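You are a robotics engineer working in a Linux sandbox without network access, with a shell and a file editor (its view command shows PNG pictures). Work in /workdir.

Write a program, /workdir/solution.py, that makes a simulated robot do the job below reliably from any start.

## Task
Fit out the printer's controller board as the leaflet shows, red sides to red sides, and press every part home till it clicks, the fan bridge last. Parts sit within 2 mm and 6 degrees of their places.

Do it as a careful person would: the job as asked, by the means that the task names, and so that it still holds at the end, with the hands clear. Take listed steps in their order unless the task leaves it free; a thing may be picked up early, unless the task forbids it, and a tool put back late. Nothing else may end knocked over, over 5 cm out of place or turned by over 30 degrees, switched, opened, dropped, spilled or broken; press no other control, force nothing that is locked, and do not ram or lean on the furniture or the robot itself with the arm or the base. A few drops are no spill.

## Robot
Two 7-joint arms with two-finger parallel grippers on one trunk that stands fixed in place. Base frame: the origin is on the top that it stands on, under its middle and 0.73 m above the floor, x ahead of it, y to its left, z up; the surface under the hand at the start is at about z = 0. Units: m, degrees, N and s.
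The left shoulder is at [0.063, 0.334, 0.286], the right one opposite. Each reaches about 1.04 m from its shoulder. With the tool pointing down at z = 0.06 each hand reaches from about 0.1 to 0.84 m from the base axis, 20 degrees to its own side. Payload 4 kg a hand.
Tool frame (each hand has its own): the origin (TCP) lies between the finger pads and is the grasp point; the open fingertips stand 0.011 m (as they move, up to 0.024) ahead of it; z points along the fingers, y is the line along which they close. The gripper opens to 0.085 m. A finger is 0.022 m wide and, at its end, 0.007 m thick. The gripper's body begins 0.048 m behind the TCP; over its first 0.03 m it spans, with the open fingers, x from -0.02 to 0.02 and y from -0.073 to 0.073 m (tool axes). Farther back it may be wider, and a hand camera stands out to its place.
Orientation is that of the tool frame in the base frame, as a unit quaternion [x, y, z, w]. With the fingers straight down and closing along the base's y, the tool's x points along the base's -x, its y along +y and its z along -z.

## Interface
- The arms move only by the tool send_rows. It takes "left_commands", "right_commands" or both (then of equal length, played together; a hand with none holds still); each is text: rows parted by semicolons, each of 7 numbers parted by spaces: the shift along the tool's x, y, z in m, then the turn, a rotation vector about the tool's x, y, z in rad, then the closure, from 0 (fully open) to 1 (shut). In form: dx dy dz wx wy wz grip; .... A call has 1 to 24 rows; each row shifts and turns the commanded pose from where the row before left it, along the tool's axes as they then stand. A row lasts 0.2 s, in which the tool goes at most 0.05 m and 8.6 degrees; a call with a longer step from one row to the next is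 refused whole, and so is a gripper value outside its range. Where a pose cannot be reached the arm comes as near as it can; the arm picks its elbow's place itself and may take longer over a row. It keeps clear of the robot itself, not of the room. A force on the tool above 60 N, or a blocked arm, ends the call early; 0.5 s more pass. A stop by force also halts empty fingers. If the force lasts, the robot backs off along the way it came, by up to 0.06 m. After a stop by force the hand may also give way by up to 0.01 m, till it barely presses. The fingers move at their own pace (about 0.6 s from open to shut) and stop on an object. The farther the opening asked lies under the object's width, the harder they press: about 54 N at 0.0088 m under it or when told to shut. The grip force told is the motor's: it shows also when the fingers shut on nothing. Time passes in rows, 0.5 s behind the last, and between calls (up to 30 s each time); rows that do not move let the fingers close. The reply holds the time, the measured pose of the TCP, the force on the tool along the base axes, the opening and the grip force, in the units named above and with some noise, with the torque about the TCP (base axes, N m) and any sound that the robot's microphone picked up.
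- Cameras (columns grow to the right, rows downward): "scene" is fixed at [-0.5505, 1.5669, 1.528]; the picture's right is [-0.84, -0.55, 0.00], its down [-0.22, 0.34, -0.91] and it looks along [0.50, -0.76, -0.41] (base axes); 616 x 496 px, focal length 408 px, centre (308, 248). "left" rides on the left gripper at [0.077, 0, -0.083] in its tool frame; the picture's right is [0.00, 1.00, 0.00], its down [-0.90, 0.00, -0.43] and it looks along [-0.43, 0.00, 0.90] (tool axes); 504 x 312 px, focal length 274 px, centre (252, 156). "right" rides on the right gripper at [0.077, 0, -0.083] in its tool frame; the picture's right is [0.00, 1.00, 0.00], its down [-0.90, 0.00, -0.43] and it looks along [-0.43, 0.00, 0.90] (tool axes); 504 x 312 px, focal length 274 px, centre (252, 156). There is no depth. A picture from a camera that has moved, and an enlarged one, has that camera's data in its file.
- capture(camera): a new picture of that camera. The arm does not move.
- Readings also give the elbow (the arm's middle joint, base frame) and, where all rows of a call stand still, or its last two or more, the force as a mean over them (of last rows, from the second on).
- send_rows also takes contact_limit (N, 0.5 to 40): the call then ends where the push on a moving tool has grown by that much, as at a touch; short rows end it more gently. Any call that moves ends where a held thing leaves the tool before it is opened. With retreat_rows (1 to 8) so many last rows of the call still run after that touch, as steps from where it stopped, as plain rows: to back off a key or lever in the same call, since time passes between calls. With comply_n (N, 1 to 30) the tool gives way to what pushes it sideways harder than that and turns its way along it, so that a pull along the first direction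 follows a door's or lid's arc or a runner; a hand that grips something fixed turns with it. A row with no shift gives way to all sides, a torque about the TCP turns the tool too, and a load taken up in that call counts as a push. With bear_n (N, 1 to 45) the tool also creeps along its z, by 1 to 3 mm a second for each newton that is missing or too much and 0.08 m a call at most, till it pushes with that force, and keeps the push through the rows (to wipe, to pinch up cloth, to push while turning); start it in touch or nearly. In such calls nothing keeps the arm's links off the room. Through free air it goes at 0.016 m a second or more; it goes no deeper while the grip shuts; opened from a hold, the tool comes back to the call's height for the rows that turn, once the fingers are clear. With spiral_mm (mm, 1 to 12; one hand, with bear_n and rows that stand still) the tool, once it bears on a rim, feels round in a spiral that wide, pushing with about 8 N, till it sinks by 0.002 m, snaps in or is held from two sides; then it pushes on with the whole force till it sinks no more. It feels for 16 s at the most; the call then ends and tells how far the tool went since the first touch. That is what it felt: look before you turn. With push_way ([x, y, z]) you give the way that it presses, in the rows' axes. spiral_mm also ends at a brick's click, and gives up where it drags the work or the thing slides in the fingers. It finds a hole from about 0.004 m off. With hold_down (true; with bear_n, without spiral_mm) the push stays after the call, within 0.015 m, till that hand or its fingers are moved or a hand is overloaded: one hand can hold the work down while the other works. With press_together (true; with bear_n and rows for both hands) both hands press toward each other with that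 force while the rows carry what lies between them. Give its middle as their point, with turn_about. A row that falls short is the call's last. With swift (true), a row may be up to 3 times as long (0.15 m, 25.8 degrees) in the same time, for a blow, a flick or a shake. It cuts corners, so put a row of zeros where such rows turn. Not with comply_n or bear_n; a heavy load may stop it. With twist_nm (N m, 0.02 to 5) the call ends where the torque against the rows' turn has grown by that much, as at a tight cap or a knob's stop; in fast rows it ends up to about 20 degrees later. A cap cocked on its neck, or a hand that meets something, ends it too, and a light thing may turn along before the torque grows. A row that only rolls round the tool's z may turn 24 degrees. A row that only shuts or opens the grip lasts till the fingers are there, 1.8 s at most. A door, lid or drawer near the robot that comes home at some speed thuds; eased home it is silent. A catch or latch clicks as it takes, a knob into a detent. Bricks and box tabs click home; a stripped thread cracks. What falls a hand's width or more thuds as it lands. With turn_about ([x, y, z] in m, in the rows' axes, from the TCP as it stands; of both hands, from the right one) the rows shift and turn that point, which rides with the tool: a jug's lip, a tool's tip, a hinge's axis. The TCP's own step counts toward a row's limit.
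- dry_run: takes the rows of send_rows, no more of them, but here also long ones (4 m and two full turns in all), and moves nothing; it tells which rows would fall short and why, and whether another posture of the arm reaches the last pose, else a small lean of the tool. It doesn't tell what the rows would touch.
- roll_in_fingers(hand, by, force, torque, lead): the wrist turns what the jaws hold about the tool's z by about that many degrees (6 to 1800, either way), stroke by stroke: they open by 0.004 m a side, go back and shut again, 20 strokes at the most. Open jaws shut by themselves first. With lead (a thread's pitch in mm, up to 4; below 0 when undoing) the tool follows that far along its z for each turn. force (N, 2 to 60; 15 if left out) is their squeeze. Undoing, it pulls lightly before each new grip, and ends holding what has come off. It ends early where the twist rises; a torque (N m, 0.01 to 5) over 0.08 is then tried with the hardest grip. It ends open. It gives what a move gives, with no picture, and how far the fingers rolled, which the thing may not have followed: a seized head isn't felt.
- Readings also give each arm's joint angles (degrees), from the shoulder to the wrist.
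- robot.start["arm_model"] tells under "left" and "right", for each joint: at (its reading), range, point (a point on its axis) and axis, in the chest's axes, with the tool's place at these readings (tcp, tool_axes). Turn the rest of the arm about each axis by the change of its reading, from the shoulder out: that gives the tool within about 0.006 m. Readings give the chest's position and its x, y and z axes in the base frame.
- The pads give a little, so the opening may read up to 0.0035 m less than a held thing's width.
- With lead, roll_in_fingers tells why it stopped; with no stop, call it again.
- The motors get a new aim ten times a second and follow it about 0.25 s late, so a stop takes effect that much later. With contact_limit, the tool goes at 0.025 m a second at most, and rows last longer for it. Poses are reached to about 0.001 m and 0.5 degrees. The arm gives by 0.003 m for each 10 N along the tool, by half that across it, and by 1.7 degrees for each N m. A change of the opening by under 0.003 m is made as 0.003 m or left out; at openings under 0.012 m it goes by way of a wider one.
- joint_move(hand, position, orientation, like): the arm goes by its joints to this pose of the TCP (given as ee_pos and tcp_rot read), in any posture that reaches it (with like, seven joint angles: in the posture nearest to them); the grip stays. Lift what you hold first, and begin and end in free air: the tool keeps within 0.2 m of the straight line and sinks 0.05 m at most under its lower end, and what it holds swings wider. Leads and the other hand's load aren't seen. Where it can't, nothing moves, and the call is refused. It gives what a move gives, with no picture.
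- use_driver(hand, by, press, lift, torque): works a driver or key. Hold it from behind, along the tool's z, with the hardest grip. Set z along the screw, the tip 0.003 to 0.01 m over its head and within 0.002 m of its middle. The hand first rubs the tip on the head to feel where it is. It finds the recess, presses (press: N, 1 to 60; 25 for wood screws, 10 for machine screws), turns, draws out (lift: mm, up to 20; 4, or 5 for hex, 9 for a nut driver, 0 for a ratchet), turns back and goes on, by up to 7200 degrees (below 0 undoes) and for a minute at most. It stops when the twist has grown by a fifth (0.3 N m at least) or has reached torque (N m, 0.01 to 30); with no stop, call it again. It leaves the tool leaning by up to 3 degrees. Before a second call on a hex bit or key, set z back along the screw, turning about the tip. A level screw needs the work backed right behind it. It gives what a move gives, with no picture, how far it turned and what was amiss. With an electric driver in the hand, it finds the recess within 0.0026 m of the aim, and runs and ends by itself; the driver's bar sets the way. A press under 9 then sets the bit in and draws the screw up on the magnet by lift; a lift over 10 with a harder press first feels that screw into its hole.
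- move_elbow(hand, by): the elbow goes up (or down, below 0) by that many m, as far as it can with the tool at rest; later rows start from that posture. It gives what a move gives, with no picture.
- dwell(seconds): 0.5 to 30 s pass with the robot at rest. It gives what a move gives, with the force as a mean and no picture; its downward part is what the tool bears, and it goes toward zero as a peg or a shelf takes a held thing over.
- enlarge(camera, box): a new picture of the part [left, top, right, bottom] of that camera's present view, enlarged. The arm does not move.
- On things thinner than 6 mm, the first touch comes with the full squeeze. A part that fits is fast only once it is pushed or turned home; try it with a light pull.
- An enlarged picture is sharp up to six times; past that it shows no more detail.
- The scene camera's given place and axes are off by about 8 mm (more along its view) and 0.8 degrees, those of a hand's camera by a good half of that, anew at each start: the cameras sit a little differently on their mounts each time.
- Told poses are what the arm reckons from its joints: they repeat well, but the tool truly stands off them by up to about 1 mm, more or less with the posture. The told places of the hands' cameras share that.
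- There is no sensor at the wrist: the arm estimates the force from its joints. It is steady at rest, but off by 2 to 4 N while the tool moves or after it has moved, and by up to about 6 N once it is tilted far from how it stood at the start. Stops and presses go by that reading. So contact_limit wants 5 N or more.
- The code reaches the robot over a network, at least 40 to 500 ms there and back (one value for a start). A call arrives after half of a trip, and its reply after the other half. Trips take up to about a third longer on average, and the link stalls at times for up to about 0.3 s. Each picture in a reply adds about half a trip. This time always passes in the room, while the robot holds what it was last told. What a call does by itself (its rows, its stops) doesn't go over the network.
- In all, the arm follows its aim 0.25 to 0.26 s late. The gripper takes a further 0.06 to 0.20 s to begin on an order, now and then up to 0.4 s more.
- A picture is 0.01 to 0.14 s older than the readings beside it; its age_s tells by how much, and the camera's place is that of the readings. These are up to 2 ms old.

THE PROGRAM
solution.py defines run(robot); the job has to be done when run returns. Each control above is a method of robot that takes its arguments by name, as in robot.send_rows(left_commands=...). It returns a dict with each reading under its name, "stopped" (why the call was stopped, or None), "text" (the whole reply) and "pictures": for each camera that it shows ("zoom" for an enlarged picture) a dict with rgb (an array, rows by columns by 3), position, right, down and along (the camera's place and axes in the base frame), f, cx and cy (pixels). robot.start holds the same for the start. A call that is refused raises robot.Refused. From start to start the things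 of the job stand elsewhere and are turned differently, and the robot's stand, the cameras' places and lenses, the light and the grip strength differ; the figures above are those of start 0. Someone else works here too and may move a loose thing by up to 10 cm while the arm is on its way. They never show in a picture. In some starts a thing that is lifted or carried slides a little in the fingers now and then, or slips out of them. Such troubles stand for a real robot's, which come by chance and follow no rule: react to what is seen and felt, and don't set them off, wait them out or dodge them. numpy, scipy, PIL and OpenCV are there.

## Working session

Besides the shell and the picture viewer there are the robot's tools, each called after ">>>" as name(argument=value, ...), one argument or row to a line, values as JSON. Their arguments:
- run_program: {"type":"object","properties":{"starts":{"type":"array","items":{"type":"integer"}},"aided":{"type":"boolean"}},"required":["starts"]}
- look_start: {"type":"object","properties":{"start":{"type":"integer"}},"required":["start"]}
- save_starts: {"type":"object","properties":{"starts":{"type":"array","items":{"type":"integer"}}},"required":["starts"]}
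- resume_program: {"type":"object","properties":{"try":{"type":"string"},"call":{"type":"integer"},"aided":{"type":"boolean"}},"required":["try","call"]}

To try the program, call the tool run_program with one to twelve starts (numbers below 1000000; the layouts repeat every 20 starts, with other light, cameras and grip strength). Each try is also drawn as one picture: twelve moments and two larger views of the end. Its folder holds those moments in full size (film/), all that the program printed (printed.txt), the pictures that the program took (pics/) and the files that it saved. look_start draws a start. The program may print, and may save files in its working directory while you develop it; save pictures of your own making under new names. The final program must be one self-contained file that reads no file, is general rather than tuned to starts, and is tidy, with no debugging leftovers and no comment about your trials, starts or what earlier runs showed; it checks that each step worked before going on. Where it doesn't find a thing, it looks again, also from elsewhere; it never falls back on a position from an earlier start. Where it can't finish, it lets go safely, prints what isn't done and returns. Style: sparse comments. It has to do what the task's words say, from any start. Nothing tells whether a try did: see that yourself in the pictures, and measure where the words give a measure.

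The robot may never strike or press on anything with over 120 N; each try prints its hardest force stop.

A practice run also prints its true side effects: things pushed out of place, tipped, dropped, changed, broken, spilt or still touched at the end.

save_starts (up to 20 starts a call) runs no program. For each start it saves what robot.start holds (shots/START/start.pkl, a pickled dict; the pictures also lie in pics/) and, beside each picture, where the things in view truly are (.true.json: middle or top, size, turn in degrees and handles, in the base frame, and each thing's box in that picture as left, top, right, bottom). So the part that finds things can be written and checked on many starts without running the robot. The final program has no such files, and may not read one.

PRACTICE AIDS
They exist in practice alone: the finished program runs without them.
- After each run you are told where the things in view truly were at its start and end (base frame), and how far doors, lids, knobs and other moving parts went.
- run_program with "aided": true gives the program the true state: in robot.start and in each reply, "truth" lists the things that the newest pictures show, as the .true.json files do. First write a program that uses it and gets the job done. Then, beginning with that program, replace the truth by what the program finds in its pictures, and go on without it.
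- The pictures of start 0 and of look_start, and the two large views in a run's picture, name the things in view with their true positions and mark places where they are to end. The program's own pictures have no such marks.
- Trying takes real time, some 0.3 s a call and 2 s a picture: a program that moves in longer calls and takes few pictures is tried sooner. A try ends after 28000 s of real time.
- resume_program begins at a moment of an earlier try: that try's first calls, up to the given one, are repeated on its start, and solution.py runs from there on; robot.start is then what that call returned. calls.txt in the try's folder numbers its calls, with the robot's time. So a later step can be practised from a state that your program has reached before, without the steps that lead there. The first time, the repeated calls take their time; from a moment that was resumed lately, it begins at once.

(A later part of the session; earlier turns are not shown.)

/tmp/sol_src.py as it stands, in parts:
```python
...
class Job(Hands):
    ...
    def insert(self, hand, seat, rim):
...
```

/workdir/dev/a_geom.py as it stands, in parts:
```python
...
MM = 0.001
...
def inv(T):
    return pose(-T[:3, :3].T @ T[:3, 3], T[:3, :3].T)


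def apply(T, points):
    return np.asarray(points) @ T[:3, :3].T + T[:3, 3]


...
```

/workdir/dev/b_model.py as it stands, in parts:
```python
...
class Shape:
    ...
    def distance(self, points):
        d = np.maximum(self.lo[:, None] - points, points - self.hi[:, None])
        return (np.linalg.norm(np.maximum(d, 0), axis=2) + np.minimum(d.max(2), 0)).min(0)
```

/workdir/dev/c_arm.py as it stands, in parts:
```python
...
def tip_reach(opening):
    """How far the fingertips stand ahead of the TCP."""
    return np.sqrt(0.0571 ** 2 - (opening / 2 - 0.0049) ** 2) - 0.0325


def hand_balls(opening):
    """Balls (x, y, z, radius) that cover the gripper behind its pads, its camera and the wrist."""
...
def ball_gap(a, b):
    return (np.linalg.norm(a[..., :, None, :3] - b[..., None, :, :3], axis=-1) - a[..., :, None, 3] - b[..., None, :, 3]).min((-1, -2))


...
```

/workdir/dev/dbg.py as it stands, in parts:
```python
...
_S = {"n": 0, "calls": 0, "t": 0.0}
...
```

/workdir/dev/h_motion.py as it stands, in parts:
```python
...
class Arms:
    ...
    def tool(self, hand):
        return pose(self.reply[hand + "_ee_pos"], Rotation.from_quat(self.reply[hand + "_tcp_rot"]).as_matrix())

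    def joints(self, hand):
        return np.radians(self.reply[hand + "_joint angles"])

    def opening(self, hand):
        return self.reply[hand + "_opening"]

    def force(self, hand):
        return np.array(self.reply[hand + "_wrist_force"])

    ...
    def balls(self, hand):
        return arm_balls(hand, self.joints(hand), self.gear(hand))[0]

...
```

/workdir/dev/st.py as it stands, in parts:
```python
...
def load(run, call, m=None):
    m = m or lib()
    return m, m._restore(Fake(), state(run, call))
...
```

View /workdir/pics/v1.png

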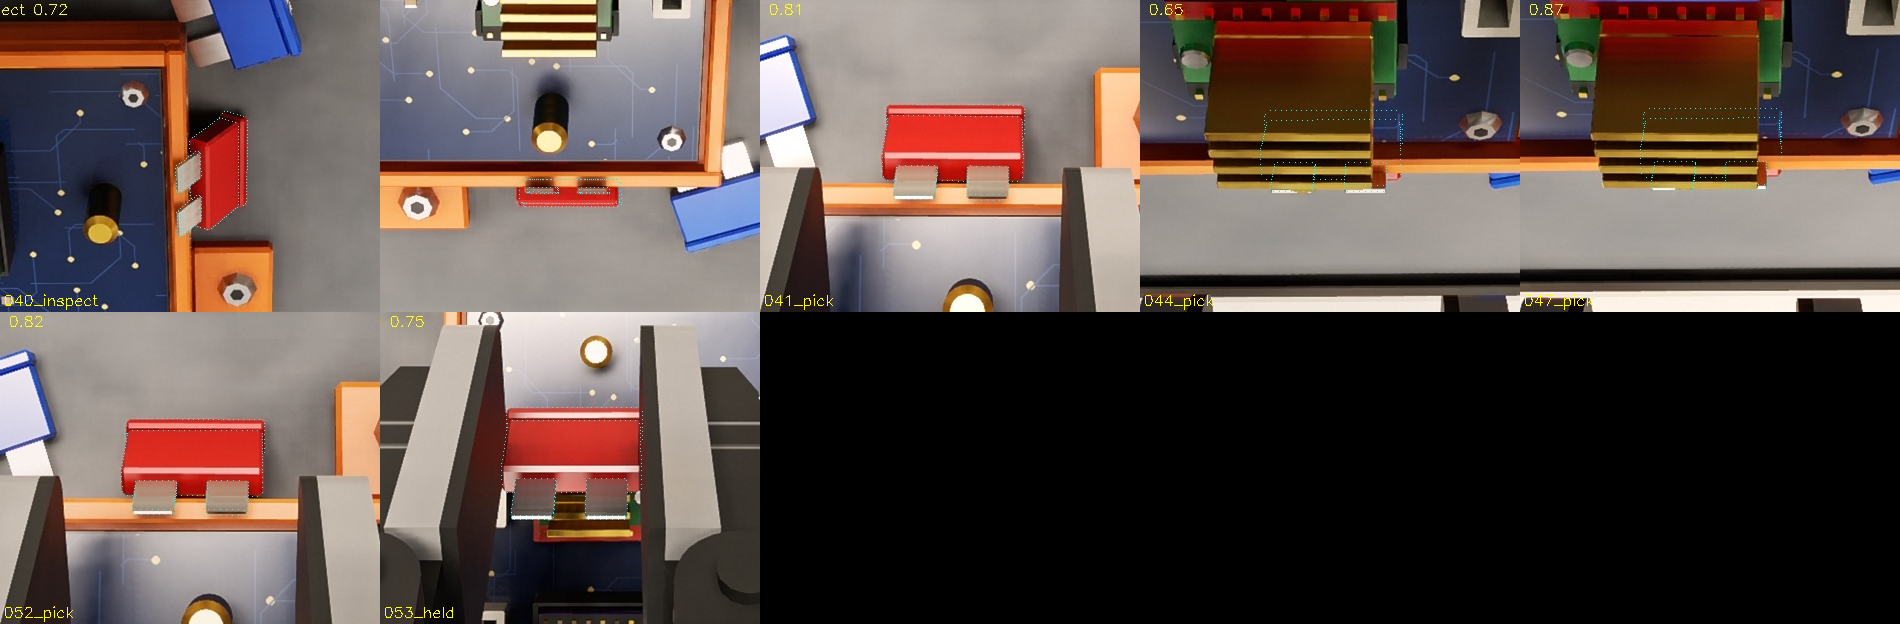

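View /workdir/pics/v.png

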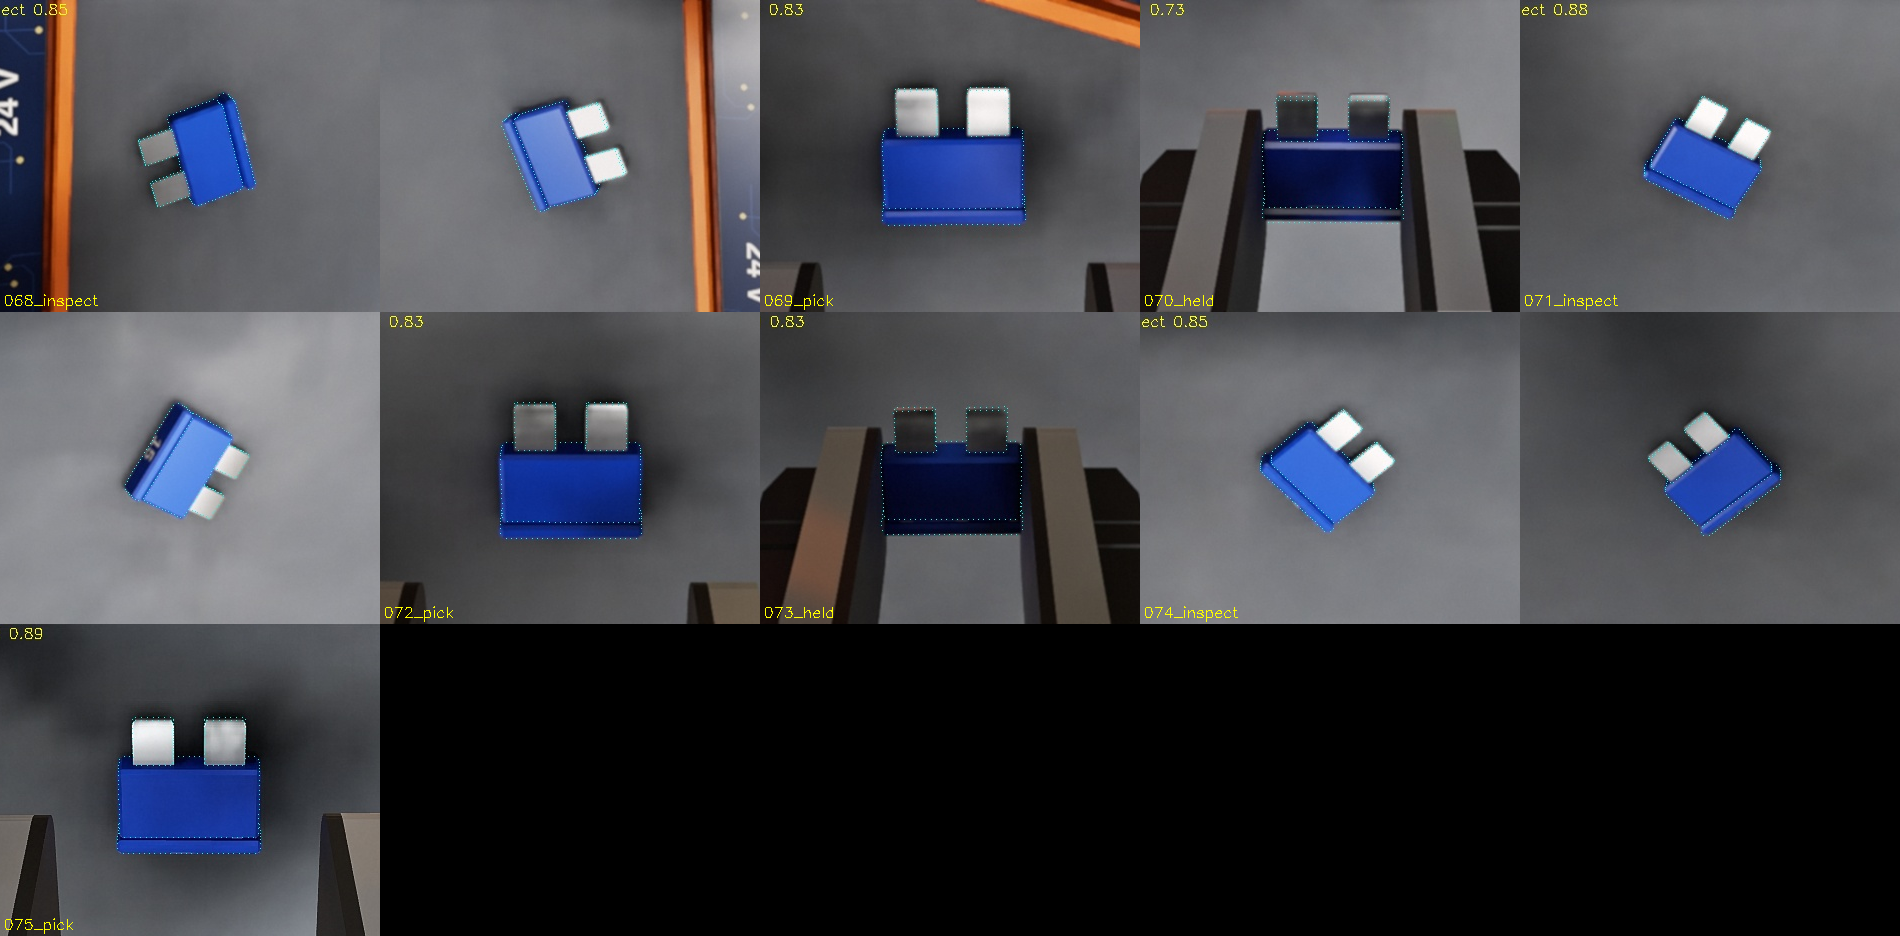

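```bash
cd /workdir && cat > /tmp/a.py <<'EOF'
import sys,numpy as np
sys.path.insert(0,'/workdir/dev'); import st
m=st.lib(); m._S['echo']=True; MM=m.MM
for c in range(283,291):
    _,j=st.load('019_start0',c,m); print(c,j.tool('right')[:3,3]*1000,j.force('right'),j.opening('right'))
for c in range(1053,1058):
    _,j=st.load('019_start0',c,m); T=j.tool('left'); print(c,T[:3,3]*1000,'tip',m.apply(T,(0,0,m.tip_reach(j.opening('left'))))*1000,j.force('left'),j.opening('left'), [ (m.apply(t.pose,t.shape.corners)[:,2].min()*1000, m.apply(m.inv(t.pose)@T,(0,0,.0245))*1000) for t in j.things if t.name=='blue fuse'])
for c in (539,713,882,1238):
    _,j=st.load('019_start4',c,m); T=j.tool('right'); o=j.opening('right')
    B=m.hand_balls(o); P=m.apply(T,B[:,:3]); F=m.apply(T,np.r_[m.FINGER+[0,o/2,m.tip_reach(o)],m.FINGER*[1,-1,1]+[0,-o/2,m.tip_reach(o)]])
    print(c,T[:3,3]*1000,T[:3,2],T[:3,0],j.force('right'),o)
    for t in j.things:
        d=t.shape.distance(m.apply(m.inv(t.pose),P))-B[:,3]; f=t.shape.distance(m.apply(m.inv(t.pose),F))
        if d.min()<0.015 or f.min()<0.008: print('   ',t.name,'ball',B[d.argmin()]*1000,round(d.min()*1000,1),'finger',m.apply(m.inv(T),F[f.argmin()])*1000,round(f.min()*1000,1))
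for c,h in ((688,'right'),(710,'right')):
    _,j=st.load('019_start0',c,m); b=j.balls(h); D=np.linalg.norm(b[:,None,:3]-np.r_[m.TRUNK,m.COLUMNS][None,:,:3],axis=2)-b[:,None,3]-np.r_[m.TRUNK,m.COLUMNS][None,:,3]
    D[:7,-9:]=9
    i,k=np.unravel_index(D.argmin(),D.shape); print(c,j.tool(h)[:3,3],np.degrees(j.joints(h)),i,b[i],np.r_[m.TRUNK,m.COLUMNS][k],D.min(), 'other',m.ball_gap(b,j.balls('left')))
EOF
python3 /tmp/a.py | cat
```

```text
283 [286.8 187.4  55.7] [-2.2 -3.7 20. ] 0.0141
284 [286.8 187.7  53.2] [-3.  -2.2 18.5] 0.0141
285 [286.8 187.7  53.2] [-3.1 -3.  20.3] 0.0141
286 [286.7 187.7  53.2] [-0.5  1.4 11.2] 0.0141
287 [286.7 187.7  53.2] [0.2 3.3 6.1] 0.0141
288 [286.7 187.7  53.2] [0.7 4.6 2.6] 0.0141
289 [286.4 188.   53.6] [-0.5  0.9  1.6] 0.0228
290 [285.3 184.6  80.9] [ 0.3  0.3 -1.5] 0.0228
1053 [125.3 -90.4  44.1] tip [124.15  -91.142  20.221] [ 1.  -0.4  1.3] 0.0274 [(np.float64(0.4188510788931852), array([ 0.059, 17.428,  1.447]))]
1054 [125.2 -90.3  44.2] tip [124.116 -91.22   20.324] [ 2.2 -0.7  1.4] 0.0274 [(np.float64(0.4188510788931852), array([ 0.099, 17.526,  1.531]))]
1055 [124.8 -90.3  25.7] tip [123.738 -91.271   1.825] [ 1.2 -1.5  2.9] 0.0274 [(np.float64(0.4188510788931852), array([-0.076, -0.961,  0.789]))]
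1056 [124.1 -90.7  27.5] tip [123.063 -91.831   3.022] [1.1 0.2 6.1] 0.0156 [(np.float64(0.4188510788931852), array([-0.11 ,  0.792,  1.731]))]
1057 [124.2 -90.7  27.7] tip [123.19  -91.802   3.853] [ 0.8 -0.8  1.2] 0.0277 [(np.float64(0.4188510788931852), array([-0.044,  0.996,  1.667]))]
539 [288.2  -4.1  40.1] [-0.005 -0.555 -0.832] [-0.006 -0.832  0.555] [-1.2  0.6 -1.7] 0.0245
    board ball [  0.     26.25  -11.875  14.   ] 19.5 finger [-11.     19.25   24.125] -0.1
    red fuse ball [  0.    -26.25  -11.875  14.   ] 24.2 finger [ -8.25  -12.25   24.125] 3.8
713 [288.5  -2.8  40.2] [ 0.004 -0.556 -0.831] [-0.     0.831 -0.556] [-1.2  2.5  0.1] 0.0245
    board ball [  0.    -26.25  -11.875  14.   ] 19.3 finger [ 11.    -19.25   24.125] -0.9
    red fuse ball [  0.    -26.25  -11.875  14.   ] 25.2 finger [ 11.    -12.25   24.125] 4.5
882 [288.1  -3.5  40.1] [ 0.    -0.56  -0.829] [ 0.     0.829 -0.56 ] [-0.8  0.4  0. ] 0.022
    board ball [  0.    -25.    -11.727  14.   ] 18.6 finger [11.    18.    24.273] -0.3
    red fuse ball [  0.     25.    -11.727  14.   ] 24.2 finger [ 8.25  11.    24.273] 3.5
1238 [288.2  -9.6  33.5] [-0.003 -0.557 -0.83 ] [-0.001 -0.83   0.557] [-0.2  2.3  0.6] 0.0241
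    board ball [  0.    -26.05  -11.849  14.   ] 14.4 finger [-11.     19.05   18.151] 2.3
    blue fuse ball [  0.    -26.05  -11.849  14.   ] 25.9 finger [-11.    -19.05   24.151] 3.7
    red fuse ball [  0.    -26.05  -11.849  14.   ] 17.7 finger [-11.    -12.05   24.151] 2.7
688 [0.15  0.32  0.067] [ 75.4  66.1  -0.9  40.5 -13.   80.  -62.8] 30 [0.144 0.333 0.056 0.014] [0.06  0.33  0.045 0.051] 0.020117720964495912 other 0.05038297053018757
710 [0.151 0.321 0.069] [ 75.5  65.8  -0.2  40.9 -13.6  79.7 -62.9] 30 [0.146 0.333 0.057 0.014] [0.06  0.33  0.045 0.051] 0.021969124843379532 other 0.05147240517630134
```

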